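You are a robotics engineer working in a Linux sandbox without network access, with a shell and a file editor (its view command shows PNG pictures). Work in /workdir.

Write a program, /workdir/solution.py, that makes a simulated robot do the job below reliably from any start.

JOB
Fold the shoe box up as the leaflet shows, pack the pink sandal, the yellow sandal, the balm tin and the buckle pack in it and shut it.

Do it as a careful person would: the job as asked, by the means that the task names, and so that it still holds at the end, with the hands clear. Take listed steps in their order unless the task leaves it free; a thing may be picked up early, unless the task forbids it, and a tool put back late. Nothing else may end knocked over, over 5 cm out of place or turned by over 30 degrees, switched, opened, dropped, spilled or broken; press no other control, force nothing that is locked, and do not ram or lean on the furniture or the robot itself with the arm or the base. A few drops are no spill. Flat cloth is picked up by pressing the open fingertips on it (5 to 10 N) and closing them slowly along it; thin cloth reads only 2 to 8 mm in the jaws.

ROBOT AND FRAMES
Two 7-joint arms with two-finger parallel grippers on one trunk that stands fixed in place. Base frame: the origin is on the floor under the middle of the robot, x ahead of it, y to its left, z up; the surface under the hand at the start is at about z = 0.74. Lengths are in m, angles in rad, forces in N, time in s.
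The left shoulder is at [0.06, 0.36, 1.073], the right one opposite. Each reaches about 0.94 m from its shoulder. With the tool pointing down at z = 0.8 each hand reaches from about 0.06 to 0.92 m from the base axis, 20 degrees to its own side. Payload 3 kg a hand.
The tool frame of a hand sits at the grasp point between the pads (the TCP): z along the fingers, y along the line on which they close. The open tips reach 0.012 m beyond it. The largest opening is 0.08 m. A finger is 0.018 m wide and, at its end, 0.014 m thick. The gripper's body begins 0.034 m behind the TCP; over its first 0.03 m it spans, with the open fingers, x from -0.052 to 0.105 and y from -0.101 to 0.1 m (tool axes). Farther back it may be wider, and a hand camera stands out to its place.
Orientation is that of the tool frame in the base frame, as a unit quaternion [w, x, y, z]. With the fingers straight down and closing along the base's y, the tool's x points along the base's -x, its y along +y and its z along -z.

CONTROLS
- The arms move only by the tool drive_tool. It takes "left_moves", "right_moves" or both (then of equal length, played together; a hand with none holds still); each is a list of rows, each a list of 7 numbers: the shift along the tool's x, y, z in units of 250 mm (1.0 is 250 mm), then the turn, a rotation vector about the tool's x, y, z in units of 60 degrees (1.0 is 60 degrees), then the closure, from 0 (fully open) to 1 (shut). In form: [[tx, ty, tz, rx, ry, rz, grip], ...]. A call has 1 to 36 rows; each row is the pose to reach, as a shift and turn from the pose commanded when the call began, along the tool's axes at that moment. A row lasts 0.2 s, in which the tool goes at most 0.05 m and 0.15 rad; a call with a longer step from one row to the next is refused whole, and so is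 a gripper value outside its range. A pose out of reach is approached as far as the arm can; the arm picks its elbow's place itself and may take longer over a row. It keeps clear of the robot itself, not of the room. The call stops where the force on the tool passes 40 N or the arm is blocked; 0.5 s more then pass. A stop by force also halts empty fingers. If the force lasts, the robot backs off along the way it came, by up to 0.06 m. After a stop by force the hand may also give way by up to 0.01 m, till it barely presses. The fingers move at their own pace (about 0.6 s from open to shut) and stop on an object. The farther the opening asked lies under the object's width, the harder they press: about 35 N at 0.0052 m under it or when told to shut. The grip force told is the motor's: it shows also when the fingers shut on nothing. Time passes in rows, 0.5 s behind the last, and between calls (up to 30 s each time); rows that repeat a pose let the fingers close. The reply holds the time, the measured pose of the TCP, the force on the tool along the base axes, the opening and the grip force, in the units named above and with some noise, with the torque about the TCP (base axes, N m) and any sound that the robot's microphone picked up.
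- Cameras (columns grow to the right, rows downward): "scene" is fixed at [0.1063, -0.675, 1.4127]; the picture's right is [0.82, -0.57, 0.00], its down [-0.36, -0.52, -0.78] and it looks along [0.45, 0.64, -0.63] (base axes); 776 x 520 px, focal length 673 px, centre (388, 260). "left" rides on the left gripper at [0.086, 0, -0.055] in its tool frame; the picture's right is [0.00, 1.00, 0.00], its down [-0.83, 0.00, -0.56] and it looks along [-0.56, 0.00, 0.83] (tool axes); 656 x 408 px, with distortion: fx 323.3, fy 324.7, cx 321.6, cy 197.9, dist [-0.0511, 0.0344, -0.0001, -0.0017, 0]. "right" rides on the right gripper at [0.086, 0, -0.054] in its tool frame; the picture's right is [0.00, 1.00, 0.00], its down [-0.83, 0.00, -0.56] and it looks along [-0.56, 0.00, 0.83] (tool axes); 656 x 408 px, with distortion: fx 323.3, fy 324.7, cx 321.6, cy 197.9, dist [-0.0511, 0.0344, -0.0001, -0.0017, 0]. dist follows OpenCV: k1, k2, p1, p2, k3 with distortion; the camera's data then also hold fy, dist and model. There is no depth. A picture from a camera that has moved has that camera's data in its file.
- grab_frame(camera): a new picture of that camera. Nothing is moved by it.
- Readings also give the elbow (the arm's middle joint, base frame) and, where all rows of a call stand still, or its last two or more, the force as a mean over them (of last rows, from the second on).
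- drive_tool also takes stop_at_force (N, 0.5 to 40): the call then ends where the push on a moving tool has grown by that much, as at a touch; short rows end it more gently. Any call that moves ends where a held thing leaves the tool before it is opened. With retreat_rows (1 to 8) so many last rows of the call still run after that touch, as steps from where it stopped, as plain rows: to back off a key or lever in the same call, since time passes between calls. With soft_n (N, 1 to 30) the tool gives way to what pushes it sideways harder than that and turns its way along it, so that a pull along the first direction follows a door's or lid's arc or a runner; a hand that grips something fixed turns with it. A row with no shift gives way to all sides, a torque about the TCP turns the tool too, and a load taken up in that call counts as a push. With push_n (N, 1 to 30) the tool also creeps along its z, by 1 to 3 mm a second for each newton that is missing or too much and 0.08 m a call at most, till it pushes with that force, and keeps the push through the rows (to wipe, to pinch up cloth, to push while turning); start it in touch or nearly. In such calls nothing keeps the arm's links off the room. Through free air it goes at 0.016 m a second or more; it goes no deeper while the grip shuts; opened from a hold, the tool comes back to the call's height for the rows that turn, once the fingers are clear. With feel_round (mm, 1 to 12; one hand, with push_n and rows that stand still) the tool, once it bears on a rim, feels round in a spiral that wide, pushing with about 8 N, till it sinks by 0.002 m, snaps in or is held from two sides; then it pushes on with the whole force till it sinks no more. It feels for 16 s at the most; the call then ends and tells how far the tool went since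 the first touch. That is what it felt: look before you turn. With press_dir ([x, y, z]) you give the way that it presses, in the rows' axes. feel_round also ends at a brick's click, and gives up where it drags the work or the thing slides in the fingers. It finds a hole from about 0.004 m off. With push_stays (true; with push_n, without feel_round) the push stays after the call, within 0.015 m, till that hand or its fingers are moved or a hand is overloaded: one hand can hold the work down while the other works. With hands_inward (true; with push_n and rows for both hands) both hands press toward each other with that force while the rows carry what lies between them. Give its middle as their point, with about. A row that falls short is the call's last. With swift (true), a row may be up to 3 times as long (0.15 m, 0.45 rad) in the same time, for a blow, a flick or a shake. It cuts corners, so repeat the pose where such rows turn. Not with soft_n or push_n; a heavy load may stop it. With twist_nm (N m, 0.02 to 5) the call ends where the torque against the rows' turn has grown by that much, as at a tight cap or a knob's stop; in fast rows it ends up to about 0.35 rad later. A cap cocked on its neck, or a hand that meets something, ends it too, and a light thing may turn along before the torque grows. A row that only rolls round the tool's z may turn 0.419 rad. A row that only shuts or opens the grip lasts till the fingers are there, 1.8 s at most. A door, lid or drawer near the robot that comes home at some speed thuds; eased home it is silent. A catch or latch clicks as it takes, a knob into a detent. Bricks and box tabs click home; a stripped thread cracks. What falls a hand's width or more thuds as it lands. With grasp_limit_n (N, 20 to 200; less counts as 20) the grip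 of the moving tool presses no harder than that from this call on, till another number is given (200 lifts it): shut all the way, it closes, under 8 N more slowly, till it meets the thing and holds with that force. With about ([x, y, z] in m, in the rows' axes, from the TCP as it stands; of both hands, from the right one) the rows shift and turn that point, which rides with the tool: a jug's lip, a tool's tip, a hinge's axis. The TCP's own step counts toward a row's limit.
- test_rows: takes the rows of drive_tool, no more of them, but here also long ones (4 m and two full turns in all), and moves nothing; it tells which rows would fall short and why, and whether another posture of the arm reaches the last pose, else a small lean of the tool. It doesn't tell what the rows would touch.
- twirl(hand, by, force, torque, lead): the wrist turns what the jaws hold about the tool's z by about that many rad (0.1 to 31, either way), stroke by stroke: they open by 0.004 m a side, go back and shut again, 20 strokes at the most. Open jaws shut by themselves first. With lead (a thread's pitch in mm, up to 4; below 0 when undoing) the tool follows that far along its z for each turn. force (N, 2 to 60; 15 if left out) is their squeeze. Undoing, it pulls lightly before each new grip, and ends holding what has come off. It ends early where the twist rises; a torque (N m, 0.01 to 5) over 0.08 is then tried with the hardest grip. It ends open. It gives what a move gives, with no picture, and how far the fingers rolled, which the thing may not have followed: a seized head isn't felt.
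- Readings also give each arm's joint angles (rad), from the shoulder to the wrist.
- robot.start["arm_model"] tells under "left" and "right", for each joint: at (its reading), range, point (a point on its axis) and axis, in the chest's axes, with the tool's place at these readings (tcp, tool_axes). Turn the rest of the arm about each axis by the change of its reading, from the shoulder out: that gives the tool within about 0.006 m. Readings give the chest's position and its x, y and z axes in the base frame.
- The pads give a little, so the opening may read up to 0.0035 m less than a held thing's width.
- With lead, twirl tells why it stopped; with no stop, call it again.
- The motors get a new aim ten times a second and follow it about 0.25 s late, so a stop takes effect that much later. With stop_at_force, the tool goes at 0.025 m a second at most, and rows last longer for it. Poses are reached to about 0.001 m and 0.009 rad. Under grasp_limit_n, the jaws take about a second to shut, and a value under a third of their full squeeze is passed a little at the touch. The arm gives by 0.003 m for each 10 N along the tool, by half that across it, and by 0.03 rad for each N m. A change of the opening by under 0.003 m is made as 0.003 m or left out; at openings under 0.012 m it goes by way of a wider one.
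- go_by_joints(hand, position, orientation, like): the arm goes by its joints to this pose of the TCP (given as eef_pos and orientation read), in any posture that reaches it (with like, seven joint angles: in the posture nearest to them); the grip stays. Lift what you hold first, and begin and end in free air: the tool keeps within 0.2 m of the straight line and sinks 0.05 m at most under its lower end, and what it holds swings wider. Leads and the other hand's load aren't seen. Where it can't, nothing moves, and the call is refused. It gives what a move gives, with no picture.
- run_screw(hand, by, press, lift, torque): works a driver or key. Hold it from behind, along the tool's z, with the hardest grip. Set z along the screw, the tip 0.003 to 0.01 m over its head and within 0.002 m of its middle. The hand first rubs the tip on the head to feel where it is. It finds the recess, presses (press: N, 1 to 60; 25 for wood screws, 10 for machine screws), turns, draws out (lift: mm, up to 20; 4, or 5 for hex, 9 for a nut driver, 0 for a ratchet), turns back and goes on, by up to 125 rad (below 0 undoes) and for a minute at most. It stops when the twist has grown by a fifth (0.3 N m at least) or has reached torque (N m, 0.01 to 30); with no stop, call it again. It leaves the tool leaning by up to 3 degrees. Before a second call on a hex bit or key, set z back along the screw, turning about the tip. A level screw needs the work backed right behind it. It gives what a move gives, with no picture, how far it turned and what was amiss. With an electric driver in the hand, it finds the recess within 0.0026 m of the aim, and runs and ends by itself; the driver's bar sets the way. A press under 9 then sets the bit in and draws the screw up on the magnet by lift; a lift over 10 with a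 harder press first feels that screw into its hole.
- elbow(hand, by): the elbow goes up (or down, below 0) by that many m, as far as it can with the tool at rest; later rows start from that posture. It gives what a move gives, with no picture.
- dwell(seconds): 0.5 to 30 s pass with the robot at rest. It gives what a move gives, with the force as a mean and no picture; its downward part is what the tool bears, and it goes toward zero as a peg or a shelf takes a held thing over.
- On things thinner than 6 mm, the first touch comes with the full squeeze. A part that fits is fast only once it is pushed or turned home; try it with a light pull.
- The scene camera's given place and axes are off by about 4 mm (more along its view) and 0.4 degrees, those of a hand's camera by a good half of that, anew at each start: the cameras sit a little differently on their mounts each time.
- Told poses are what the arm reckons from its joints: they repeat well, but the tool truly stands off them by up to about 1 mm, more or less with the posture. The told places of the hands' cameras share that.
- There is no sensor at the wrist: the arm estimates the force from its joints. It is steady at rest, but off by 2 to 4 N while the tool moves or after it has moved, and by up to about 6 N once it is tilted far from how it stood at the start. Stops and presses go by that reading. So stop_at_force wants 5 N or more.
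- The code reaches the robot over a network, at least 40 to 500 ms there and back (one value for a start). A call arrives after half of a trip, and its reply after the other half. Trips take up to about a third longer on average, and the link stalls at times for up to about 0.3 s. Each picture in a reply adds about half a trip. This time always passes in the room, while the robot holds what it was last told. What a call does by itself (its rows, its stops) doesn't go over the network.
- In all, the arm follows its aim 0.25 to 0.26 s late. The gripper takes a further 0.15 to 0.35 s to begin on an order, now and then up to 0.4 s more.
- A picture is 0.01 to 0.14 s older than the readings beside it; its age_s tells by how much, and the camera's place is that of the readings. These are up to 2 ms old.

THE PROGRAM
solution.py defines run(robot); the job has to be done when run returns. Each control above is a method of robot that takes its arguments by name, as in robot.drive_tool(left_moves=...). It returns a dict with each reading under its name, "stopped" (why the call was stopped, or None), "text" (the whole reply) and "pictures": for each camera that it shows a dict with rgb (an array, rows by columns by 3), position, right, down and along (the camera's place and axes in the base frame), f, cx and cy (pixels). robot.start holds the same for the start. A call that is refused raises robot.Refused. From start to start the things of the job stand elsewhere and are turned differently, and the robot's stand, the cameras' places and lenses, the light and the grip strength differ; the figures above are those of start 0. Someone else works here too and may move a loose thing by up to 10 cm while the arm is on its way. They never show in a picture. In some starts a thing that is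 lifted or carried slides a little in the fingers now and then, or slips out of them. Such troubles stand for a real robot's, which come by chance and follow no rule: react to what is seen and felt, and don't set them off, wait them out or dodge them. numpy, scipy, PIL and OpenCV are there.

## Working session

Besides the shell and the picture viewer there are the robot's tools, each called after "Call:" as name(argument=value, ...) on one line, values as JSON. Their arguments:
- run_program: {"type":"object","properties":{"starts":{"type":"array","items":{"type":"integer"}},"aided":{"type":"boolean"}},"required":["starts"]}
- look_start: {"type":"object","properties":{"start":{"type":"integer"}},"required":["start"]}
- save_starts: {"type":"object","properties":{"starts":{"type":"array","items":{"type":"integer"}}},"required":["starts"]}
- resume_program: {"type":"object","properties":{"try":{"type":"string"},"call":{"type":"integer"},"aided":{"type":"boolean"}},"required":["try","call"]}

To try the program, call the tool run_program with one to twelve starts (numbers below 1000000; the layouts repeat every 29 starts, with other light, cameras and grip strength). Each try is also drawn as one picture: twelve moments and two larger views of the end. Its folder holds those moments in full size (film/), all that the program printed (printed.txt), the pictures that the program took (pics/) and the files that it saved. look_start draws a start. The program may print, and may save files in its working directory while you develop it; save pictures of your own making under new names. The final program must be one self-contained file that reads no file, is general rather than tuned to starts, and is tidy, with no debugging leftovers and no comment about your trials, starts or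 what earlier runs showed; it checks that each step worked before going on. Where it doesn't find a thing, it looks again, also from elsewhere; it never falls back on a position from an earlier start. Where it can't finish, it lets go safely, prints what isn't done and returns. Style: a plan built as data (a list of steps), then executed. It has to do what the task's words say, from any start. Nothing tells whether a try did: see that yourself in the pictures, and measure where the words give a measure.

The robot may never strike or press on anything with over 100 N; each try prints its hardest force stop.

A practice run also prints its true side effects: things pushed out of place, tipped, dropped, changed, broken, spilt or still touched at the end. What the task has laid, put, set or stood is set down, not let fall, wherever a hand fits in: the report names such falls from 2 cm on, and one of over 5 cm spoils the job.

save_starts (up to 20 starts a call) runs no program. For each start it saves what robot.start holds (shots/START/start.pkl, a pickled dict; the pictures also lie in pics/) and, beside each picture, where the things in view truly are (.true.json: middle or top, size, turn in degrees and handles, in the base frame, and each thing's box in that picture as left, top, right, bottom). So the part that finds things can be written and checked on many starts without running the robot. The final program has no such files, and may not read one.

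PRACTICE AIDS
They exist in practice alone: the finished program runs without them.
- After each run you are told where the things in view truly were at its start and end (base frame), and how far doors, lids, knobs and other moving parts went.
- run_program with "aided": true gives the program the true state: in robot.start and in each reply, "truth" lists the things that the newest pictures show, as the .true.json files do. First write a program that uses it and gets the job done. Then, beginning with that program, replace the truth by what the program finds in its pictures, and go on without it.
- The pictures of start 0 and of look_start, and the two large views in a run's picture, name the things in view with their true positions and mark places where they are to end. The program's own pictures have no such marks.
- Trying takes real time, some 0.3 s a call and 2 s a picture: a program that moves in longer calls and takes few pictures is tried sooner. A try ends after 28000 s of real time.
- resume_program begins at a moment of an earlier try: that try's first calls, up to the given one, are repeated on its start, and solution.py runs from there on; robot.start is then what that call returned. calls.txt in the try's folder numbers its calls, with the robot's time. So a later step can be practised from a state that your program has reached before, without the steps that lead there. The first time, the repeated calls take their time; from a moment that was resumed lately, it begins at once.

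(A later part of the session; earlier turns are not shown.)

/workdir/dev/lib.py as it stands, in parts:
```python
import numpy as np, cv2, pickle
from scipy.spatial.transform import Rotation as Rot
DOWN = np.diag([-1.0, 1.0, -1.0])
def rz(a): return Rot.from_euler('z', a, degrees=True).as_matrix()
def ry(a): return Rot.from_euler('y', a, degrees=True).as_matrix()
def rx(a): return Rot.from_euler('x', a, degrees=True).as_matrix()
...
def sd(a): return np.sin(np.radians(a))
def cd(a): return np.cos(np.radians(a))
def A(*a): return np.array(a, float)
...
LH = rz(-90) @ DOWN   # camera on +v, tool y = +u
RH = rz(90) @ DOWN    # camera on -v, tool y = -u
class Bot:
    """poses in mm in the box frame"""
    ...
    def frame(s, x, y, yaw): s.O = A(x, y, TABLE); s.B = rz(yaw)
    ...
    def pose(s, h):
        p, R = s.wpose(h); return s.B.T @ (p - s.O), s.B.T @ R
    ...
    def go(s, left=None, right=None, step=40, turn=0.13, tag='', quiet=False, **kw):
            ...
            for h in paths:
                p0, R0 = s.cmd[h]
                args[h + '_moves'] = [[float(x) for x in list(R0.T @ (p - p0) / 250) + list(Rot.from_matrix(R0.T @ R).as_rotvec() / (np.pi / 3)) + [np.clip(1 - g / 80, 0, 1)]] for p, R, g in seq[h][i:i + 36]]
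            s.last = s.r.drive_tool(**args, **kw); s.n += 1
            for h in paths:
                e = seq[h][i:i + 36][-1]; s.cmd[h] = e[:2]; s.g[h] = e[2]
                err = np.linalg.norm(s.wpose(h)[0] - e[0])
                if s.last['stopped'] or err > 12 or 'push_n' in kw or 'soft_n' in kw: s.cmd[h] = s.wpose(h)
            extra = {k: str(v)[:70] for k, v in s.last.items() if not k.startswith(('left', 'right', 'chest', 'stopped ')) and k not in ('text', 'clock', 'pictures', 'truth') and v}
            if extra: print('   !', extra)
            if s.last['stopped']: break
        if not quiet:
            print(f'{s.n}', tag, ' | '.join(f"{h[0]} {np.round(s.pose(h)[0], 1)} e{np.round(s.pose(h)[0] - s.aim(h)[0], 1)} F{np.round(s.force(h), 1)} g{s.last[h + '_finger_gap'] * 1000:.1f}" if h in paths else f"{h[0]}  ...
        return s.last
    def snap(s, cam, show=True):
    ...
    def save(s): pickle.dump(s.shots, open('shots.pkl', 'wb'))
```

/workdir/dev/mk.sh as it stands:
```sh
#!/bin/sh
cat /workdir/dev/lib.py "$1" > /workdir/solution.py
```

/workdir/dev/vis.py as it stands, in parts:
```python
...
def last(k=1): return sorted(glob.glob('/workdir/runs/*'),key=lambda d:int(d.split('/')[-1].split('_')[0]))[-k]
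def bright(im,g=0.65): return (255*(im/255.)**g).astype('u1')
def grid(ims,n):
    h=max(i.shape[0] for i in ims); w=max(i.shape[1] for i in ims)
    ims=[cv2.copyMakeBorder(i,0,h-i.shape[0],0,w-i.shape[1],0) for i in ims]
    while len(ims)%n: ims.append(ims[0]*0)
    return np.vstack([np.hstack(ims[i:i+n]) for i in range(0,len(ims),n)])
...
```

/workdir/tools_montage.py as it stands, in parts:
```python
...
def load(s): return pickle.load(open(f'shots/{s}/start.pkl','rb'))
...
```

Call:
run_program(starts=[6])

```text
start 6: the program ran to its end; ended at 72 s after 50 calls; force stops 1, the hardest at 40 N; side effects: none; picture: runs/009_start6/film.png
truly, at the start (base frame, m): shoe box middle [0.52, 0.083, 0.741], turned 179.0 degrees; pink sandal middle [0.551, 0.42, 0.76], turned 135.0 degrees; shoe box inside top [0.52, 0.081, 0.743], turned 179.0 degrees; yellow sandal middle [0.431, -0.363, 0.76], turned -143.0 degrees; balm tin middle [0.694, 0.428, 0.75], turned -2.0 degrees; buckle pack middle [0.591, -0.322, 0.751], turned -34.0 degrees; shoe box inner wall middle [0.523, 0.245, 0.741], turned to -0.0 degrees (shut 90.0, open 0.0); shoe box wall top middle [0.522, 0.217, 0.741], turned to -0.0 degrees (shut 90.0, open 0.0); shoe box lid flap middle [0.514, -0.221, 0.741], turned to 0.0 degrees (shut 90.0, open 0.0); shoe box front wall middle [0.522, 0.189, 0.741], turned to -0.0 degrees (shut 90.0, open 0.0); shoe box left lid wing middle [0.637, -0.13, 0.741], turned to 0.0 degrees (shut 90.0, open 0.0); shoe box lid middle [0.516, -0.124, 0.741], turned to 0.0 degrees (shut 90.0, open 0.0); shoe box left front ear middle [0.653, 0.188, 0.741], turned to -0.0 degrees (shut 90.0, open 0.0); shoe box right front ear middle [0.391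, 0.193, 0.741], turned to -0.0 degrees (shut 90.0, open 0.0); shoe box left back ear middle [0.649, -0.025, 0.741], turned to 0.0 degrees (shut 90.0, open 0.0); shoe box back wall middle [0.518, -0.023, 0.741], turned to -0.0 degrees (shut 90.0, open 0.0)
truly, at the end (base frame, m): shoe box middle [0.52, 0.083, 0.741], turned 179.0 degrees; pink sandal middle [0.551, 0.42, 0.76], turned 135.0 degrees; shoe box inside top [0.52, 0.081, 0.743], turned 179.0 degrees; yellow sandal middle [0.431, -0.363, 0.76], turned -143.0 degrees; balm tin middle [0.694, 0.428, 0.75], turned -2.0 degrees; buckle pack middle [0.591, -0.322, 0.751], turned -34.0 degrees; shoe box inner wall middle [0.523, 0.245, 0.741], turned to -0.0 degrees (shut 90.0, open 0.0); shoe box right front ear middle [0.391, 0.193, 0.741], turned to -0.0 degrees (shut 90.0, open 0.0); shoe box wall top middle [0.522, 0.217, 0.741], turned to -0.0 degrees (shut 90.0, open 0.0); shoe box front wall middle [0.522, 0.189, 0.741], turned to -0.0 degrees (shut 90.0, open 0.0); shoe box right side middle [0.389, 0.085, 0.741], turned to 0.0 degrees (shut 90.0, open 0.0); shoe box lid flap middle [0.514, -0.221, 0.741], turned to 0.0 degrees (shut 90.0, open 0.0); shoe box left lid wing middle [0.637, -0.13, 0.741], turned to 0.0 degrees (shut 90.0, open 0.0); shoe box lid middle [0.516, -0.124, 0.741], turned to 0.0 degrees (shut 90.0, open 0.0); shoe box left front ear middle [0.653, 0.188, 0.741], turned to -0.0 degrees (shut 90.0, open 0.0); shoe box left back ear middle [0.649, -0.025, 0.741], turned to 0.0 degrees (shut 90.0, open 0.0)
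truly, parts that move: shoe box inner wall turns from 90 (shut) to 0 (open) degrees: -0 at the start, -0 to -0 on the way, -0 at the end; shoe box wall top turns from 90 (shut) to 0 (open) degrees: -0 at the start, -0 to -0 on the way, -0 at the end; shoe box lid flap turns from 90 (shut) to 0 (open) degrees: 0 at the start, 0 to 0 on the way, 0 at the end; shoe box front wall turns from 90 (shut) to 0 (open) degrees: -0 at the start, -0 to -0 on the way, -0 at the end; shoe box left lid wing turns from 90 (shut) to 0 (open) degrees: 0 at the start, 0 to 0 on the way, 0 at the end; shoe box lid turns from 90 (shut) to 0 (open) degrees: 0 at the start, 0 to 0 on the way, 0 at the end; shoe box left front ear turns from 90 (shut) to 0 (open) degrees: -0 at the start, -0 to -0 on the way, -0 at the end; shoe box right front ear turns from 90 (shut) to 0 (open) degrees: -0 at the start, -0 to -0 on the way, -0 at the end
outer 0 [0. 0. 1.] 12.5 F [ 0.1 -2.3  8.7] pred 12.0
outer 4 [ 0.001 -0.058  0.998] 15.5 F [-2.1  0.6  7.9] pred 15.11
outer 10 [-0.002 -0.173  0.985] 21.4 F [-0.5  0.3  7.6] pred 21.18
outer 20 [-0.001 -0.341  0.94 ] 30.9 F [0.1 0.8 1. ] pred 29.72
outer 35 [ 0.003 -0.391  0.92 ] 62.5 F [-0.2  0.5 -0.5] pred 32.15
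inner 4 [ 0.    -0.079  0.997] 9.0 F [-1.4  0.8  6.8] pred 8.8
inner 10 [ 0.001 -0.173  0.985] 5.0 F [-2.  -2.   7.9] pred 4.89
inner 20 [ 0.    -0.169  0.986] 31.1 F [ 0.9 -0.4 -0.8] pred 5.07
inner 30 [ 0.    -0.178  0.984] 29.8 F [ 0.  -1.   0.8] pred 4.71
inner 40 [ 0.004 -0.184  0.983] 29.9 F [-0.7 -0.5  0. ] pred 4.41
side -12 [0.204 0.002 0.979] 13.9 F [-1.9 -2.   5.8] pred 13.58
side 0 [0. 0. 1.] 12.2 F [-1.2 -1.2  8. ] pred 12.0
   ! {'stopped': 'stopped in row 3 (left hand): the force on the tool passed its limit a', 'stops so far': '1, the hardest at 40 N'}
side 5 [-0.085 -0.003  0.996] 13.8 F [-1.8  0.2  0.3] pred 12.72
   ! {'stops so far': '1, the hardest at 40 N'}
   ! {'stops so far': '1, the hardest at 40 N'}
   ! {'stops so far': '1, the hardest at 40 N'}
side 12 [-0.207 -0.004  0.978] 13.8 F [ 0.2 -0.7  6.3] pred 13.6
   ! {'stops so far': '1, the hardest at 40 N'}
   ! {'stops so far': '1, the hardest at 40 N'}
   ! {'stops so far': '1, the hardest at 40 N'}
side 25 [-0.425  0.003  0.905] 14.8 F [-0.4  0.9  7.2] pred 14.69
   ! {'stops so far': '1, the hardest at 40 N'}
   ! {'stops so far': '1, the hardest at 40 N'}
   ! {'stops so far': '1, the hardest at 40 N'}
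side 38 [-0.614  0.004  0.789] 15.1 F [-3.  -0.9  7.8] pred 15.0
   ! {'stops so far': '1, the hardest at 40 N'}
```

```bash
cd /workdir; sed -i "s/'stopped '))/'stopped ', 'stops so'))/" dev/lib.py; cat > dev/e4.py <<'E'
def run(robot):
    b = Bot(robot); b.frame(520, 83, -1)
    Rr = rx(8) @ RH
    b.go(left=[(A(0, 150, 200), LH, 80), (A(90, 55, 60), LH, 80)], right=[(A(0, -150, 200), Rr, 0), (A(30, -65, 40), Rr, 0), (A(30, -65, 18), Rr)], quiet=True)
    b.go(right=[(A(30, -65, 18), Rr)] * 6, push_n=12, push_stays=True, tag='press')
    def trial(R, pt, g, name, mode):
        print('---', name)
        T = lambda u, z: (A(u, 55, z) - R @ pt, R, g)
        b.go(left=[T(163, 25), T(163, 25), T(163, 2)], quiet=True)
        b.go(left=[T(163, 2)] * 5, push_n=4, quiet=True)
        z0 = (b.pose('left')[0] + R @ pt)[2]
        b.go(left=T(150, z0 - .3), stop_at_force=6, step=2, tag='edge', quiet=True)
        e = b.pose('left')[0] + R @ pt; print('edge', e.round(1), round(z0, 1))
        if mode == 'push':
            b.go(left=[T(e[0], z0)] * 2 + [T(e[0], z0 + k) for k in (1, 2, 3, 4, 5, 6, 8, 10, 10, 10)], push_n=4, press_dir=list(R.T @ A(-1, 0, 0)), tag='lift')
        else:
            b.go(left=[T(e[0] - mode, z0 - .5)] * 3, tag='load')
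            b.go(left=[T(e[0] - mode - k * k / 100 - .05 * k, z0 + k) for k in (1, 2, 4, 6, 8, 10, 10, 10)], tag='lift')
        b.snap('left')
        b.go(left=T(170, 25), quiet=True)
    trial(ry(2.7) @ LH, A(0, 40, 12), 80, 'pad .8', .8)
    trial(ry(2.7) @ LH, A(0, 40, 12), 80, 'pad push', 'push')
    trial(LH, A(0, -14, 12), 0, 'back .8', .8)
    trial(LH, A(0, -14, 12), 0, 'back 1.6', 1.6)
    trial(LH, A(0, -14, 12), 0, 'back push', 'push')
    b.save()
E
dev/mk.sh dev/e4.py
```

```text
(no output)
```

Call:
run_program(starts=[6], aided=true)

```text
start 6: the program ran to its end; ended at 51 s after 35 calls; force stops 3, the hardest at 40 N; side effects: none; picture: runs/010_start6/film.png
truly, at the start (base frame, m): shoe box middle [0.52, 0.083, 0.741], turned 179.0 degrees; pink sandal middle [0.551, 0.42, 0.76], turned 135.0 degrees; shoe box inside top [0.52, 0.081, 0.743], turned 179.0 degrees; yellow sandal middle [0.431, -0.363, 0.76], turned -143.0 degrees; balm tin middle [0.694, 0.428, 0.75], turned -2.0 degrees; buckle pack middle [0.591, -0.322, 0.751], turned -34.0 degrees; shoe box inner wall middle [0.523, 0.245, 0.741], turned to -0.0 degrees (shut 90.0, open 0.0); shoe box wall top middle [0.522, 0.217, 0.741], turned to -0.0 degrees (shut 90.0, open 0.0); shoe box lid flap middle [0.514, -0.221, 0.741], turned to 0.0 degrees (shut 90.0, open 0.0); shoe box front wall middle [0.522, 0.189, 0.741], turned to -0.0 degrees (shut 90.0, open 0.0); shoe box left lid wing middle [0.637, -0.13, 0.741], turned to 0.0 degrees (shut 90.0, open 0.0); shoe box lid middle [0.516, -0.124, 0.741], turned to 0.0 degrees (shut 90.0, open 0.0); shoe box left front ear middle [0.653, 0.188, 0.741], turned to -0.0 degrees (shut 90.0, open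 0.0); shoe box right front ear middle [0.391, 0.193, 0.741], turned to -0.0 degrees (shut 90.0, open 0.0); shoe box left back ear middle [0.649, -0.025, 0.741], turned to 0.0 degrees (shut 90.0, open 0.0); shoe box back wall middle [0.518, -0.023, 0.741], turned to -0.0 degrees (shut 90.0, open 0.0)
truly, at the end (base frame, m): shoe box middle [0.512, 0.082, 0.742], turned -179.0 degrees; pink sandal middle [0.551, 0.42, 0.76], turned 135.0 degrees; yellow sandal middle [0.431, -0.363, 0.76], turned -143.0 degrees; balm tin middle [0.694, 0.428, 0.75], turned -2.0 degrees; buckle pack middle [0.591, -0.322, 0.751], turned -34.0 degrees; shoe box back wall middle [0.513, -0.025, 0.741], turned to -0.0 degrees (shut 90.0, open 0.0); shoe box left side middle [0.643, 0.083, 0.742], turned to 0.2 degrees (shut 90.0, open 0.0); shoe box left front ear middle [0.642, 0.19, 0.742], turned to -0.0 degrees (shut 90.0, open 0.0); shoe box left back ear middle [0.644, -0.023, 0.742], turned to 0.8 degrees (shut 90.0, open 0.0); shoe box lid middle [0.514, -0.126, 0.741], turned to 0.0 degrees (shut 90.0, open 0.0); box leaflet middle [0.868, 0.122, 0.873], turned -86.0 degrees; shoe box left lid wing middle [0.635, -0.128, 0.742], turned to 0.0 degrees (shut 90.0, open 0.0); shoe box right back ear middle [0.382, -0.025, 0.742], turned to 1.1 degrees (shut 90.0, open 0.0); shoe box front wall middle [0.511, 0.188, 0.741], turned to -0.0 degrees (shut 90.0, open 0.0); shoe box right side middle [0.381, 0.08, 0.742], turned to 0.0 degrees (shut 90.0, open 0.0); shoe box wall top middle [0.511, 0.216, 0.742], turned to 0.0 degrees (shut 90.0, open 0.0)
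truly, parts that move: shoe box inner wall turns from 90 (shut) to 0 (open) degrees: -0 at the start, -0 to -0 on the way, 0 at the end; shoe box wall top turns from 90 (shut) to 0 (open) degrees: -0 at the start, -0 to -0 on the way, 0 at the end; shoe box lid flap turns from 90 (shut) to 0 (open) degrees: 0 at the start, 0 to 0 on the way, 0 at the end; shoe box front wall turns from 90 (shut) to 0 (open) degrees: -0 at the start, -0 to -0 on the way, -0 at the end; shoe box left lid wing turns from 90 (shut) to 0 (open) degrees: 0 at the start, 0 to 0 on the way, 0 at the end; shoe box lid turns from 90 (shut) to 0 (open) degrees: 0 at the start, 0 to 0 on the way, 0 at the end; shoe box left front ear turns from 90 (shut) to 0 (open) degrees: -0 at the start, -0 to -0 on the way, -0 at the end; shoe box right front ear turns from 90 (shut) to 0 (open) degrees: -0 at the start, -0 to -0 on the way, -0 at the end
2 press l z60.1 F[-0.2 -0.2 -0.2] | r [ 30.6 -64.5  16.6] e[0. 0. 0.] F[-1.4 -3.3 11.9] g0.0
--- pad .8
   ! {'stopped': 'stopped in row 6 (left hand): the force on the tool changed by as much'}
edge [156.3  55.1   0.6] 0.7
6 load l [117.2  55.1  14.7] e[1.  0.1 0.6] F[-1.1  0.9  6.3] g79.5 | r z16.6 F[ 0.1 -2.  11.1]
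7 lift l [114.8  54.7  22.7] e[ 0.1 -0.3 -1.9] F[ 0.4  0.1 -0.6] g80.0 | r z16.7 F[-0.2 -1.5 11.3]
8   [left] box [-0.  1.  1.] yaw 179.0 tilt 0 ls=1
--- pad push
   ! {'stopped': 'stopped in row 7 (left hand): the force on the tool changed by as much'}
edge [156.3  55.2   1.1] 0.9
13 lift l [114.6  55.4  21.6] e[0. 0. 0.] F[ 3.6  0.7 -2.1] g80.0 | r z16.9 F[-1.5 -0.7 11.5]
14   [left] box [-1.  1.  3.] yaw 180.0 tilt 1 bw=1 ls=5 lbe=1 rbe=1
   ! {'stopped': 'stopped in row 1 (right hand): the force on the tool passed its limit '}
--- back .8
   ! {'stopped': 'stopped in row 4 (left hand): the force on the tool passed its limit a'}
   ! {'stopped': 'stopped in row 7 (left hand): the force on the tool changed by as much'}
edge [153.7  55.5   0.7] 0.5
19 load l [167.6  55.4  12.5] e[0.7 0.4 0.5] F[0.1 1.3 2. ] g0.0 | r z17.2 F[ 1.3  0.3 -0.3]
20 lift l [166.5  54.7  21.3] e[ 1.1 -0.3 -1.2] F[ 0.8 -0.2 -1.1] g0.0 | r z17.2 F[ 1.3  0.3 -0.2]
21   [left] box [-4. -0.  2.] yaw 180.0 tilt 0 ls=0 lbe=1 rbe=1
--- back 1.6
   ! {'stopped': 'stopped in row 3 (left hand): the force on the tool passed its limit a'}
edge [149.8  55.    0.4] 0.4
26 load l [162.5  54.9  12.4] e[ 0.3 -0.1  0.5] F[2.5 0.  3.9] g0.6 | r z17.2 F[ 1.5 -0.5  0. ]
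27 lift l [160.3  54.7  21.5] e[-0.4 -0.3 -0.9] F[ 0.7 -0.8  0. ] g0.0 | r z17.1 F[ 1.5 -0.5  0. ]
28   [left] box [-8. -1.  2.] yaw -179.0 tilt 0 lbe=1 rbe=1
--- back push
   ! {'stopped': 'stopped in row 4 (left hand): the force on the tool changed by as much'}
edge [161.1  54.8   0.3] 0.3
33 lift l [163.2  55.4  20.2] e[0. 0. 0.] F[ 0.1 -0.4  0.1] g0.0 | r z17.1 F[2.1 0.7 0.4]
34   [left] box [-8. -1.  2.] yaw -179.0 tilt 0 lbe=1 rbe=1
```

```bash
cd /workdir; python3 - <<'E'
import sys; sys.path.insert(0,'/workdir/dev')
from vis import *
s=pickle.load(open(last()+'/shots.pkl','rb'))
f=sorted(glob.glob(last()+'/film/*')); print([x.split('/')[-1] for x in f])
cv2.imwrite('tmp/a.png',grid([bright(cv2.rotate(s[1]['rgb'][:,:,::-1],cv2.ROTATE_180)),cv2.imread(f[4]),cv2.imread(f[6]),cv2.imread(f[9])],2))
E
```

```text
['00_0s.png', '01_6s.png', '02_12s.png', '03_12s.png', '04_18s.png', '05_23s.png', '06_29s.png', '07_35s.png', '08_42s.png', '09_42s.png', '10_47s.png', '11_51s.png']
```

View /workdir/tmp/a.png

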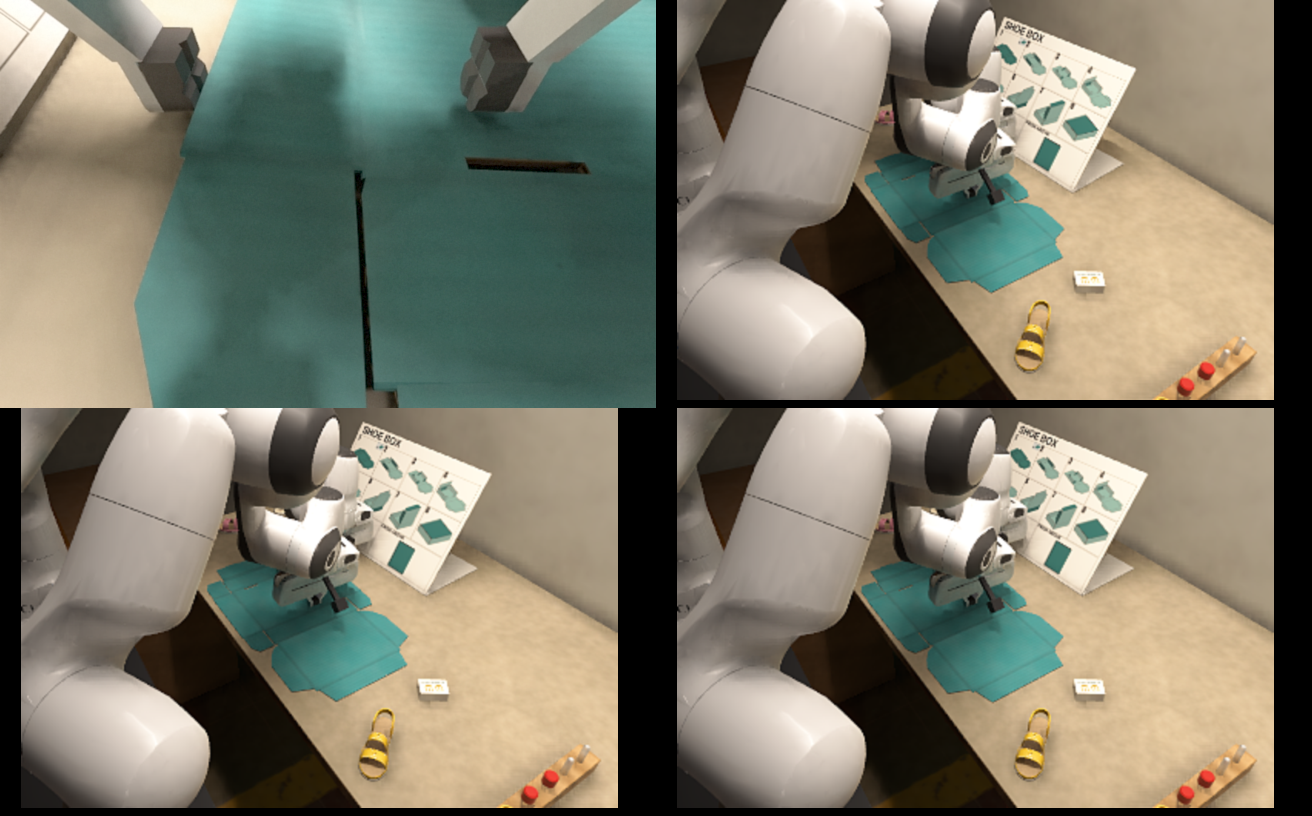

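```bash
cd /workdir
cat > dev/e5.py <<'E'
def run(robot):
    b = Bot(robot); b.frame(520, 83, -1)
    H = A(-106.5, 0, 0); e = A(-1, 0, 0); Z = A(0, 0, 1)
    ax = np.cross(e, Z)
    def ori(phi): return Rot.from_rotvec(ax * np.radians(phi)).as_matrix() @ LH
    def W(r, z, phi, g):
        """outer pad's bottom corner at (r, z)"""
        c = H + r * e + z * Z
        return (c - g / 2 * (cd(phi) * e + sd(phi) * Z) - ori(phi) @ A(0, 0, 12), ori(phi), g)
    b.go(left=[(A(-100, 50, 150), LH, 80), W(54, 20, -2, 80), W(54, 2, -2, 80)], quiet=True)
    b.go(left=[W(54, 2, -2, 80)] * 6, push_n=8, tag='press')
    z0 = b.pose('left')[0][2] - W(54, .5, -2, 80)[0][2]; print('z0', z0)
    dz = z0 - 2.4
    b.go(left=[W(54, .5 + dz, -2, 80), W(52, .5 + dz, -2, 77), W(50, .5 + dz, -2, 73), W(50, .5 + dz, -2, 73)], tag='close'); b.snap('left')
    def arc(th, rin):
        r, z = 50 * cd(th), 50 * sd(th) + .5
        g = r - rin
        for _ in range(5):
            phi = np.degrees(np.arcsin((z - 3) / (g + 14))); g = (r - rin) / cd(phi)
        return W(r, z + dz, phi, g)
    b.go(left=[arc(2, -21), arc(4, -19.5), arc(7, -18), arc(10, -17)], tag='10'); b.snap('left')
    b.go(left=[arc(13, -16), arc(16, -15), arc(20, -14), arc(24, -13)], tag='24'); b.snap('left')
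    b.go(left=[arc(28, -12), arc(32, -11), arc(36, -10), arc(40, -9)], tag='40'); b.snap('left')
    w = arc(40, -9)
    b.go(left=[(w[0], w[1], 80)] * 3 + [(w[0] + A(0, 0, 50), w[1], 80), (A(-110, 60, 80), LH, 80)], tag='off'); b.snap('left')
    b.save()
E
dev/mk.sh dev/e5.py
```

```text
(no output)
```

Call:
run_program(starts=[6], aided=true)

```text
start 6: the program ran to its end; ended at 17 s after 12 calls; force stops 0; side effects: none; picture: runs/011_start6/film.png
truly, at the start (base frame, m): shoe box middle [0.52, 0.083, 0.741], turned 179.0 degrees; pink sandal middle [0.551, 0.42, 0.76], turned 135.0 degrees; shoe box inside top [0.52, 0.081, 0.743], turned 179.0 degrees; yellow sandal middle [0.431, -0.363, 0.76], turned -143.0 degrees; balm tin middle [0.694, 0.428, 0.75], turned -2.0 degrees; buckle pack middle [0.591, -0.322, 0.751], turned -34.0 degrees; shoe box inner wall middle [0.523, 0.245, 0.741], turned to -0.0 degrees (shut 90.0, open 0.0); shoe box wall top middle [0.522, 0.217, 0.741], turned to -0.0 degrees (shut 90.0, open 0.0); shoe box lid flap middle [0.514, -0.221, 0.741], turned to 0.0 degrees (shut 90.0, open 0.0); shoe box front wall middle [0.522, 0.189, 0.741], turned to -0.0 degrees (shut 90.0, open 0.0); shoe box left lid wing middle [0.637, -0.13, 0.741], turned to 0.0 degrees (shut 90.0, open 0.0); shoe box lid middle [0.516, -0.124, 0.741], turned to 0.0 degrees (shut 90.0, open 0.0); shoe box left front ear middle [0.653, 0.188, 0.741], turned to -0.0 degrees (shut 90.0, open 0.0); shoe box right front ear middle [0.391, 0.193, 0.741], turned to -0.0 degrees (shut 90.0, open 0.0); shoe box left back ear middle [0.649, -0.025, 0.741], turned to 0.0 degrees (shut 90.0, open 0.0); shoe box back wall middle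 [0.518, -0.023, 0.741], turned to -0.0 degrees (shut 90.0, open 0.0)
truly, at the end (base frame, m): shoe box middle [0.526, 0.082, 0.742], turned 179.0 degrees; shoe box inside top [0.526, 0.08, 0.743], turned 179.0 degrees; yellow sandal middle [0.431, -0.363, 0.76], turned -143.0 degrees; balm tin middle [0.694, 0.428, 0.75], turned -2.0 degrees; buckle pack middle [0.591, -0.322, 0.751], turned -34.0 degrees; shoe box right front ear middle [0.397, 0.192, 0.742], turned to -0.0 degrees (shut 90.0, open 0.0); shoe box right side middle [0.395, 0.085, 0.742], turned to 0.3 degrees (shut 90.0, open 0.0); shoe box front wall middle [0.528, 0.188, 0.742], turned to 0.0 degrees (shut 90.0, open 0.0); shoe box wall top middle [0.529, 0.216, 0.742], turned to -0.0 degrees (shut 90.0, open 0.0); shoe box inner wall middle [0.529, 0.243, 0.742], turned to -0.0 degrees (shut 90.0, open 0.0); shoe box right back ear middle [0.393, -0.021, 0.742], turned to 0.0 degrees (shut 90.0, open 0.0); shoe box back wall middle [0.524, -0.024, 0.742], turned to -0.0 degrees (shut 90.0, open 0.0); shoe box left front ear middle [0.659, 0.186, 0.742], turned to 0.0 degrees (shut 90.0, open 0.0); shoe box left side middle [0.657, 0.079, 0.742], turned to 0.1 degrees (shut 90.0, open 0.0); shoe box right lid wing middle [0.4, -0.126, 0.742], turned to 0.0 degrees (shut 90.0, open 0.0); shoe box lid middle [0.521, -0.125, 0.741], turned to 0.0 degrees (shut 90.0, open 0.0)
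truly, parts that move: shoe box inner wall turns from 90 (shut) to 0 (open) degrees: -0 at the start, -0 to -0 on the way, -0 at the end; shoe box wall top turns from 90 (shut) to 0 (open) degrees: -0 at the start, -0 to -0 on the way, -0 at the end; shoe box lid flap turns from 90 (shut) to 0 (open) degrees: 0 at the start, 0 to 0 on the way, 0 at the end; shoe box front wall turns from 90 (shut) to 0 (open) degrees: -0 at the start, -0 to -0 on the way, 0 at the end; shoe box left lid wing turns from 90 (shut) to 0 (open) degrees: 0 at the start, 0 to 0 on the way, 0 at the end; shoe box lid turns from 90 (shut) to 0 (open) degrees: 0 at the start, 0 to 0 on the way, 0 at the end; shoe box left front ear turns from 90 (shut) to 0 (open) degrees: -0 at the start, -0 to -0 on the way, 0 at the end; shoe box right front ear turns from 90 (shut) to 0 (open) degrees: -0 at the start, -0 to -0 on the way, -0 at the end
2 press l [-1.211e+02 -1.000e-01  1.390e+01] e[0. 0. 0.] F[-1.9  2.1  8. ] g79.8 | r z300.6 F[-0.6  1.5  0.6]
z0 0.01133020767078996
3 close l [-120.    -0.3   13.8] e[ 0.4 -0.3  2.4] F[-1.9  0.4 13. ] g73.7 | r z300.7 F[-0.7  1.5  0.7]
4   [left] box [-1. -0.  1.] yaw 179.0 tilt 0
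5 10 l [-120.5   -0.5   17.4] e[ 1.2 -0.5  1.2] F[0.6 0.6 6.7] g66.1 | r z300.6 F[-0.7  1.3  1.1]
6   [left] box [1. 0. 1.] yaw 179.0 tilt 0
7 24 l [-117.9   -0.3   23.8] e[ 2.  -0.3  0.9] F[ 2.8 -2.1  8.4] g60.3 | r z300.6 F[-0.3  0.9  1.2]
8   [left] box [-2. -0.  1.] yaw 179.0 tilt 0
9 40 l [-112.9   -0.3   30.8] e[ 2.9 -0.3  1.5] F[2.3 0.2 7.8] g54.2 | r z300.7 F[-0.5  0.9  1.3]
10   [left] box [-5. -0.  1.] yaw 179.0 tilt 0
11 off l [-110.2   60.2   77.6] e[-0.2  0.2 -2.4] F[-0.1 -1.7 -1.6] g80.0 | r z300.4 F[ 0.9  0.9 -0.6]
12   [left] box [ 6. -1.  2.] yaw 179.0 tilt 0
```

```bash
cd /workdir; python3 - <<'E'
import sys; sys.path.insert(0,'/workdir/dev')
from vis import *
s=pickle.load(open(last()+'/shots.pkl','rb'))
cv2.imwrite('tmp/a.png',grid([cv2.resize(bright(cv2.rotate(p['rgb'][:,:,::-1],cv2.ROTATE_180),.55)[0:170,130:560],None,fx=1.6,fy=1.6) for p in s[:4]],2))
E
```

```text
(no output)
```

View /workdir/tmp/a.png

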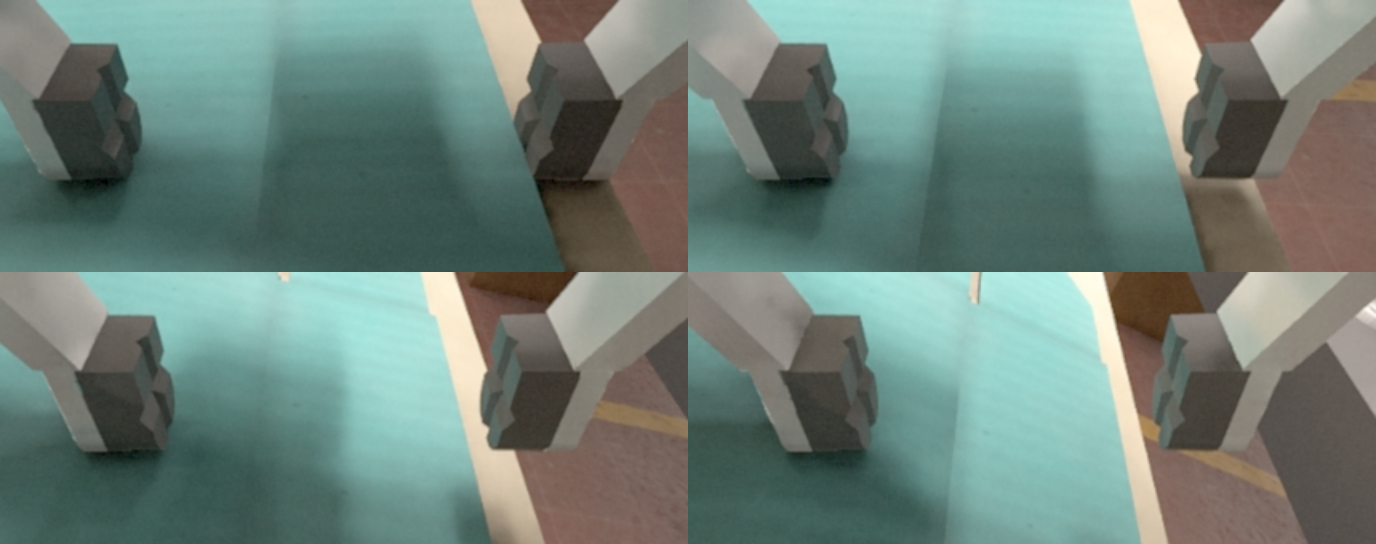

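```bash
cd /workdir; sed -i 's/^import numpy as np, cv2, pickle$/import numpy as np, cv2, pickle\nnp.set_printoptions(suppress=True)/' dev/lib.py; cat > dev/e6.py <<'E'
def run(robot):
    b = Bot(robot); b.frame(520, 83, -1)
    Rr = rx(10) @ rz(170) @ DOWN
    b.go(right=[(A(30, -250, 200), rz(90) @ DOWN, 0), (A(40, -30, 100), Rr, 0), (A(40, -30, 20), Rr)], left=(A(-166, 200, 150), DOWN, 0), quiet=True)
    b.go(right=[(A(40, -30, 20), Rr)] * 6, push_n=25, push_stays=True, tag='press')
    R = DOWN; pt = A(-9, 0, 12)
    T = lambda r, z: (A(-106.5 - r, 30, z) - R @ pt, R, 0)
    b.go(left=[T(55, 60), T(55, 2)], quiet=True)
    b.go(left=[T(55, 2)] * 5, push_n=4, quiet=True)
    z0 = (b.pose('left')[0] + R @ pt)[2]
    b.go(left=T(50.5, z0 - .3), tag='edge')
    prev = 0
    for th in (6, 14, 25, 40, 60, 90):
        p = b.pose('left')[0] + R @ pt
        f = lambda a: A(-50 * cd(a), 0, 50 * sd(a))
        rows = [(p + f(a) - f(prev) - R @ pt, R) for a in list(np.linspace(prev, th, 6)) + [th] * 2]
        if prev == 0: rows = rows[:1] * 4 + rows
        m = min(45, (prev + th) / 2)
        b.go(left=rows, push_n=5, press_dir=list(R.T @ A(cd(m), 0, -sd(m))), tag=f'th{th}')
        print('   tip', (b.pose('left')[0] + R @ pt - A(-106.5, 0, 0)).round(1))
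        b.snap('left'); prev = th
    b.go(left=T(60, 50), tag='off'); b.snap('left'); b.snap('scene')
    b.save()
E
dev/mk.sh dev/e6.py
```

```text
(no output)
```

Call:
run_program(starts=[6], aided=true)

```text
start 6: the program ran to its end; ended at 27 s after 20 calls; force stops 2, the hardest at 40 N; side effects: bx box is still touched; picture: runs/012_start6/film.png
truly, at the start (base frame, m): shoe box middle [0.52, 0.083, 0.741], turned 179.0 degrees; pink sandal middle [0.551, 0.42, 0.76], turned 135.0 degrees; shoe box inside top [0.52, 0.081, 0.743], turned 179.0 degrees; yellow sandal middle [0.431, -0.363, 0.76], turned -143.0 degrees; balm tin middle [0.694, 0.428, 0.75], turned -2.0 degrees; buckle pack middle [0.591, -0.322, 0.751], turned -34.0 degrees; shoe box inner wall middle [0.523, 0.245, 0.741], turned to -0.0 degrees (shut 90.0, open 0.0); shoe box wall top middle [0.522, 0.217, 0.741], turned to -0.0 degrees (shut 90.0, open 0.0); shoe box lid flap middle [0.514, -0.221, 0.741], turned to 0.0 degrees (shut 90.0, open 0.0); shoe box front wall middle [0.522, 0.189, 0.741], turned to -0.0 degrees (shut 90.0, open 0.0); shoe box left lid wing middle [0.637, -0.13, 0.741], turned to 0.0 degrees (shut 90.0, open 0.0); shoe box lid middle [0.516, -0.124, 0.741], turned to 0.0 degrees (shut 90.0, open 0.0); shoe box left front ear middle [0.653, 0.188, 0.741], turned to -0.0 degrees (shut 90.0, open 0.0); shoe box right front ear middle [0.391, 0.193, 0.741], turned to -0.0 degrees (shut 90.0, open 0.0); shoe box left back ear middle [0.649, -0.025, 0.741], turned to 0.0 degrees (shut 90.0, open 0.0); shoe box back wall middle [0.518, -0.023, 0.741], turned to -0.0 degrees (shut 90.0, open 0.0)
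truly, at the end (base frame, m): shoe box middle [0.522, 0.085, 0.741], turned 178.0 degrees; shoe box inside top [0.522, 0.084, 0.743], turned 178.0 degrees; yellow sandal middle [0.431, -0.363, 0.76], turned -143.0 degrees; buckle pack middle [0.591, -0.322, 0.751], turned -34.0 degrees; shoe box right side middle [0.391, 0.089, 0.742], turned to 0.3 degrees (shut 90.0, open 0.0); shoe box back wall middle [0.519, -0.021, 0.741], turned to 0.0 degrees (shut 90.0, open 0.0); shoe box left side middle [0.653, 0.082, 0.742], turned to 0.0 degrees (shut 90.0, open 0.0); shoe box right front ear middle [0.394, 0.196, 0.742], turned to 0.0 degrees (shut 90.0, open 0.0); shoe box left back ear middle [0.65, -0.024, 0.742], turned to 0.0 degrees (shut 90.0, open 0.0); shoe box front wall middle [0.525, 0.191, 0.742], turned to 0.0 degrees (shut 90.0, open 0.0); shoe box right back ear middle [0.388, -0.017, 0.742], turned to 0.0 degrees (shut 90.0, open 0.0); shoe box wall top middle [0.526, 0.219, 0.742], turned to -0.0 degrees (shut 90.0, open 0.0); shoe box inner wall middle [0.527, 0.247, 0.742], turned to -0.0 degrees (shut 90.0, open 0.0); shoe box lid middle [0.517, -0.122, 0.741], turned to -0.0 degrees (shut 90.0, open 0.0); shoe box left lid wing middle [0.637, -0.128, 0.742], turned to 0.0 degrees (shut 90.0, open 0.0); shoe box right lid wing middle [0.396, -0.122, 0.742], turned to 0.0 degrees (shut 90.0, open 0.0)
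truly, parts that move: shoe box inner wall turns from 90 (shut) to 0 (open) degrees: -0 at the start, -0 to -0 on the way, -0 at the end; shoe box wall top turns from 90 (shut) to 0 (open) degrees: -0 at the start, -0 to -0 on the way, -0 at the end; shoe box lid flap turns from 90 (shut) to 0 (open) degrees: 0 at the start, 0 to 0 on the way, 0 at the end; shoe box front wall turns from 90 (shut) to 0 (open) degrees: -0 at the start, -0 to -0 on the way, 0 at the end; shoe box left lid wing turns from 90 (shut) to 0 (open) degrees: 0 at the start, 0 to 0 on the way, 0 at the end; shoe box lid turns from 90 (shut) to 0 (open) degrees: 0 at the start, 0 to 0 on the way, -0 at the end; shoe box left front ear turns from 90 (shut) to 0 (open) degrees: -0 at the start, -0 to -0 on the way, 0 at the end; shoe box right front ear turns from 90 (shut) to 0 (open) degrees: -0 at the start, -0 to -0 on the way, 0 at the end
2 press l z150.3 F[ 0.9 -0.6  0.4] | r [ 41.1 -28.3  15.7] e[0. 0. 0.] F[-5.  -7.6 23.3] g0.0
   ! {'stopped': 'stopped in row 4 (left hand): the force on the tool passed its limit a'}
   ! {'stopped': 'stopped in row 1 (left hand): the force on the tool passed its limit a'}
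5 edge l [-167.8   30.2   12.5] e[0. 0. 0.] F[-0.5 -1.1  0. ] g0.0 | r z17.7 F[ 0.4 -0.2  1.1]
6 th6 l [-156.8   29.7   17.3] e[0. 0. 0.] F[-0.2  0.3 -1.2] g0.0 | r z17.7 F[0.7 0.4 1.2]
   tip [-41.3  29.7   5.3]
7   [left] box [2. 2. 1.] yaw 178.0 tilt 0
8 th14 l [-144.    29.5   22.1] e[0. 0. 0.] F[-0.3 -0.8 -1.2] g0.0 | r z17.8 F[0.5 0.2 1. ]
   tip [-28.5  29.5  10.1]
9   [left] box [2. 2. 1.] yaw 178.0 tilt 0
10 th25 l [-130.7   30.1   27. ] e[0. 0. 0.] F[-0.4  0.5 -0.3] g0.0 | r z17.8 F[-0.   0.2  1.1]
   tip [-15.2  30.1  15. ]
11   [left] box [2. 2. 1.] yaw 178.0 tilt 0
12 th40 l [-116.5   30.1   33.7] e[0. 0. 0.] F[-0.3  0.4  0.2] g0.0 | r z17.7 F[1.  0.8 0.6]
   tip [-1.  30.1 21.7]
13   [left] box [2. 2. 1.] yaw 178.0 tilt 0
14 th60 l [-97.4  30.   39. ] e[0. 0. 0.] F[ 0.  -0.3 -0.3] g0.0 | r z17.8 F[0.7 0.9 0.8]
   tip [18.1 30.  27. ]
15   [left] box [2. 2. 1.] yaw 178.0 tilt 0
16 th90 l [-86.9  30.4  40.2] e[0. 0. 0.] F[ 0.  -1.4 -0.2] g0.0 | r z17.7 F[0.7 1.6 0.7]
   tip [28.6 30.4 28.2]
17   [left] box [2. 2. 1.] yaw 178.0 tilt 0
18 off l [-87.   30.2  40.2] e[0. 0. 0.] F[-0.2 -1.2 -0.2] g0.0 | r z17.8 F[0.4 0.7 0.9]
19   [left] box [2. 2. 1.] yaw 178.0 tilt 0
20   [scene] box [2. 2. 1.] yaw 178.0 tilt 0
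```

```bash
cd /workdir; head -6 runs/012_start6/calls.txt; python3 - <<'E'
import sys; sys.path.insert(0,'/workdir/dev')
from vis import *
f=sorted(glob.glob(last()+'/film/*')); print([x.split('/')[-1] for x in f])
cv2.imwrite('tmp/a.png',grid([cv2.imread(f[i]) for i in (2,3,4,11)],2))
E
```

```text
1 5.6 s drive_tool
2 7.4 s drive_tool
3 9.6 s drive_tool
4 10.8 s drive_tool
5 11.8 s drive_tool
6 14.8 s drive_tool
['00_0s.png', '01_6s.png', '02_6s.png', '03_11s.png', '04_11s.png', '05_17s.png', '06_17s.png', '07_24s.png', '08_24s.png', '09_27s.png', '10_27s.png', '11_27s.png']
```

View /workdir/tmp/a.png

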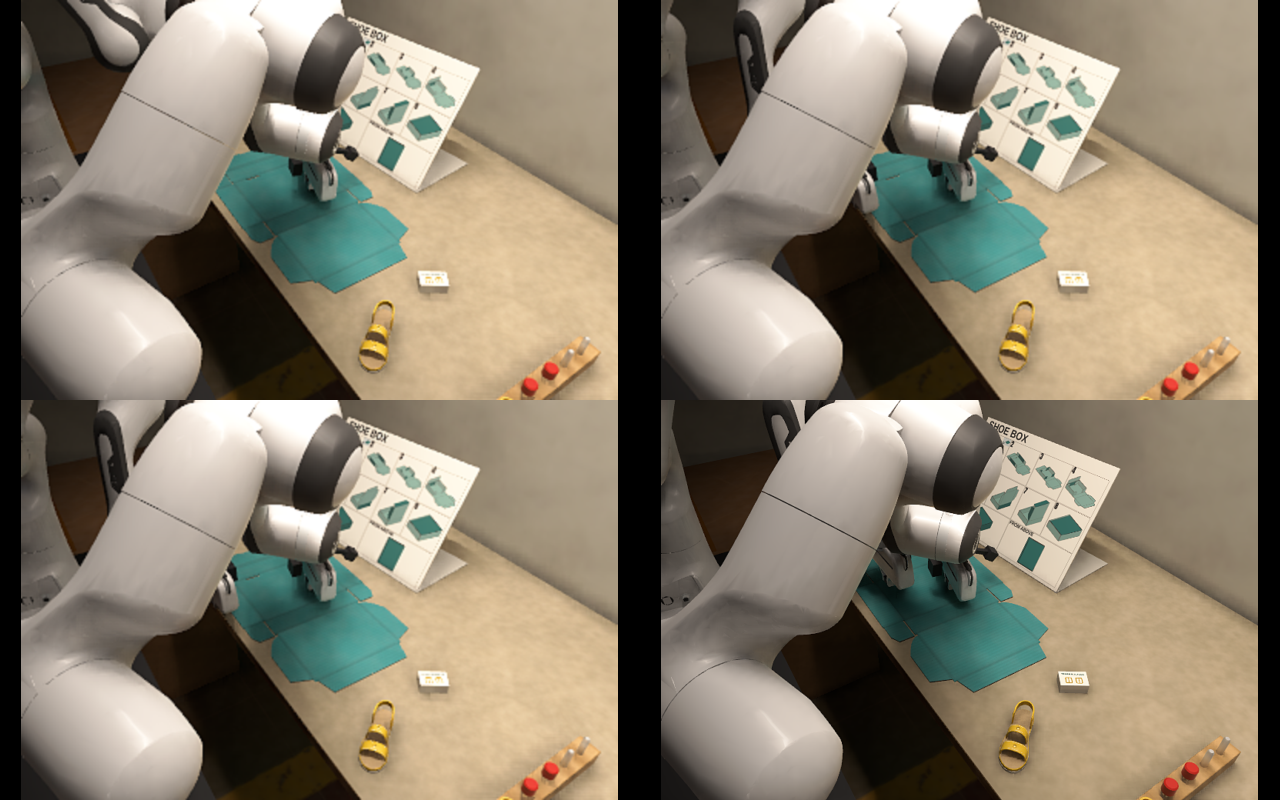

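```bash
cd /workdir; python3 - <<'E'
s=open('dev/lib.py').read()
a=s.index("            extra = {"); c=s.index("            if s.last['stopped']: break")
s=s[:a]+"""            for ln in s.last['text'].split('\\n'):
                if not ln.startswith(('left_', 'right_', 'chest', 'clock', 'stops so', 'truth')) and 'joints allow' not in ln and 'as much as was asked' not in ln: print('   !', ln[:330])
            with open('log.txt', 'a') as f: f.write(f'--- {s.n} {tag}\\n' + s.last['text'] + '\\n')
"""+s[c:]
open('dev/lib.py','w').write(s)
s=open('dev/e6.py').read()
s=s.replace("b.go(left=[T(55, 60), T(55, 2)], quiet=True)","b.go(left=[T(55, 60)]); b.go(left=[T(55, 15), T(55, 6), T(55, 3), T(55, 2)])")
open('dev/e6.py','w').write(s)
E
dev/mk.sh dev/e6.py
```

```text
(no output)
```

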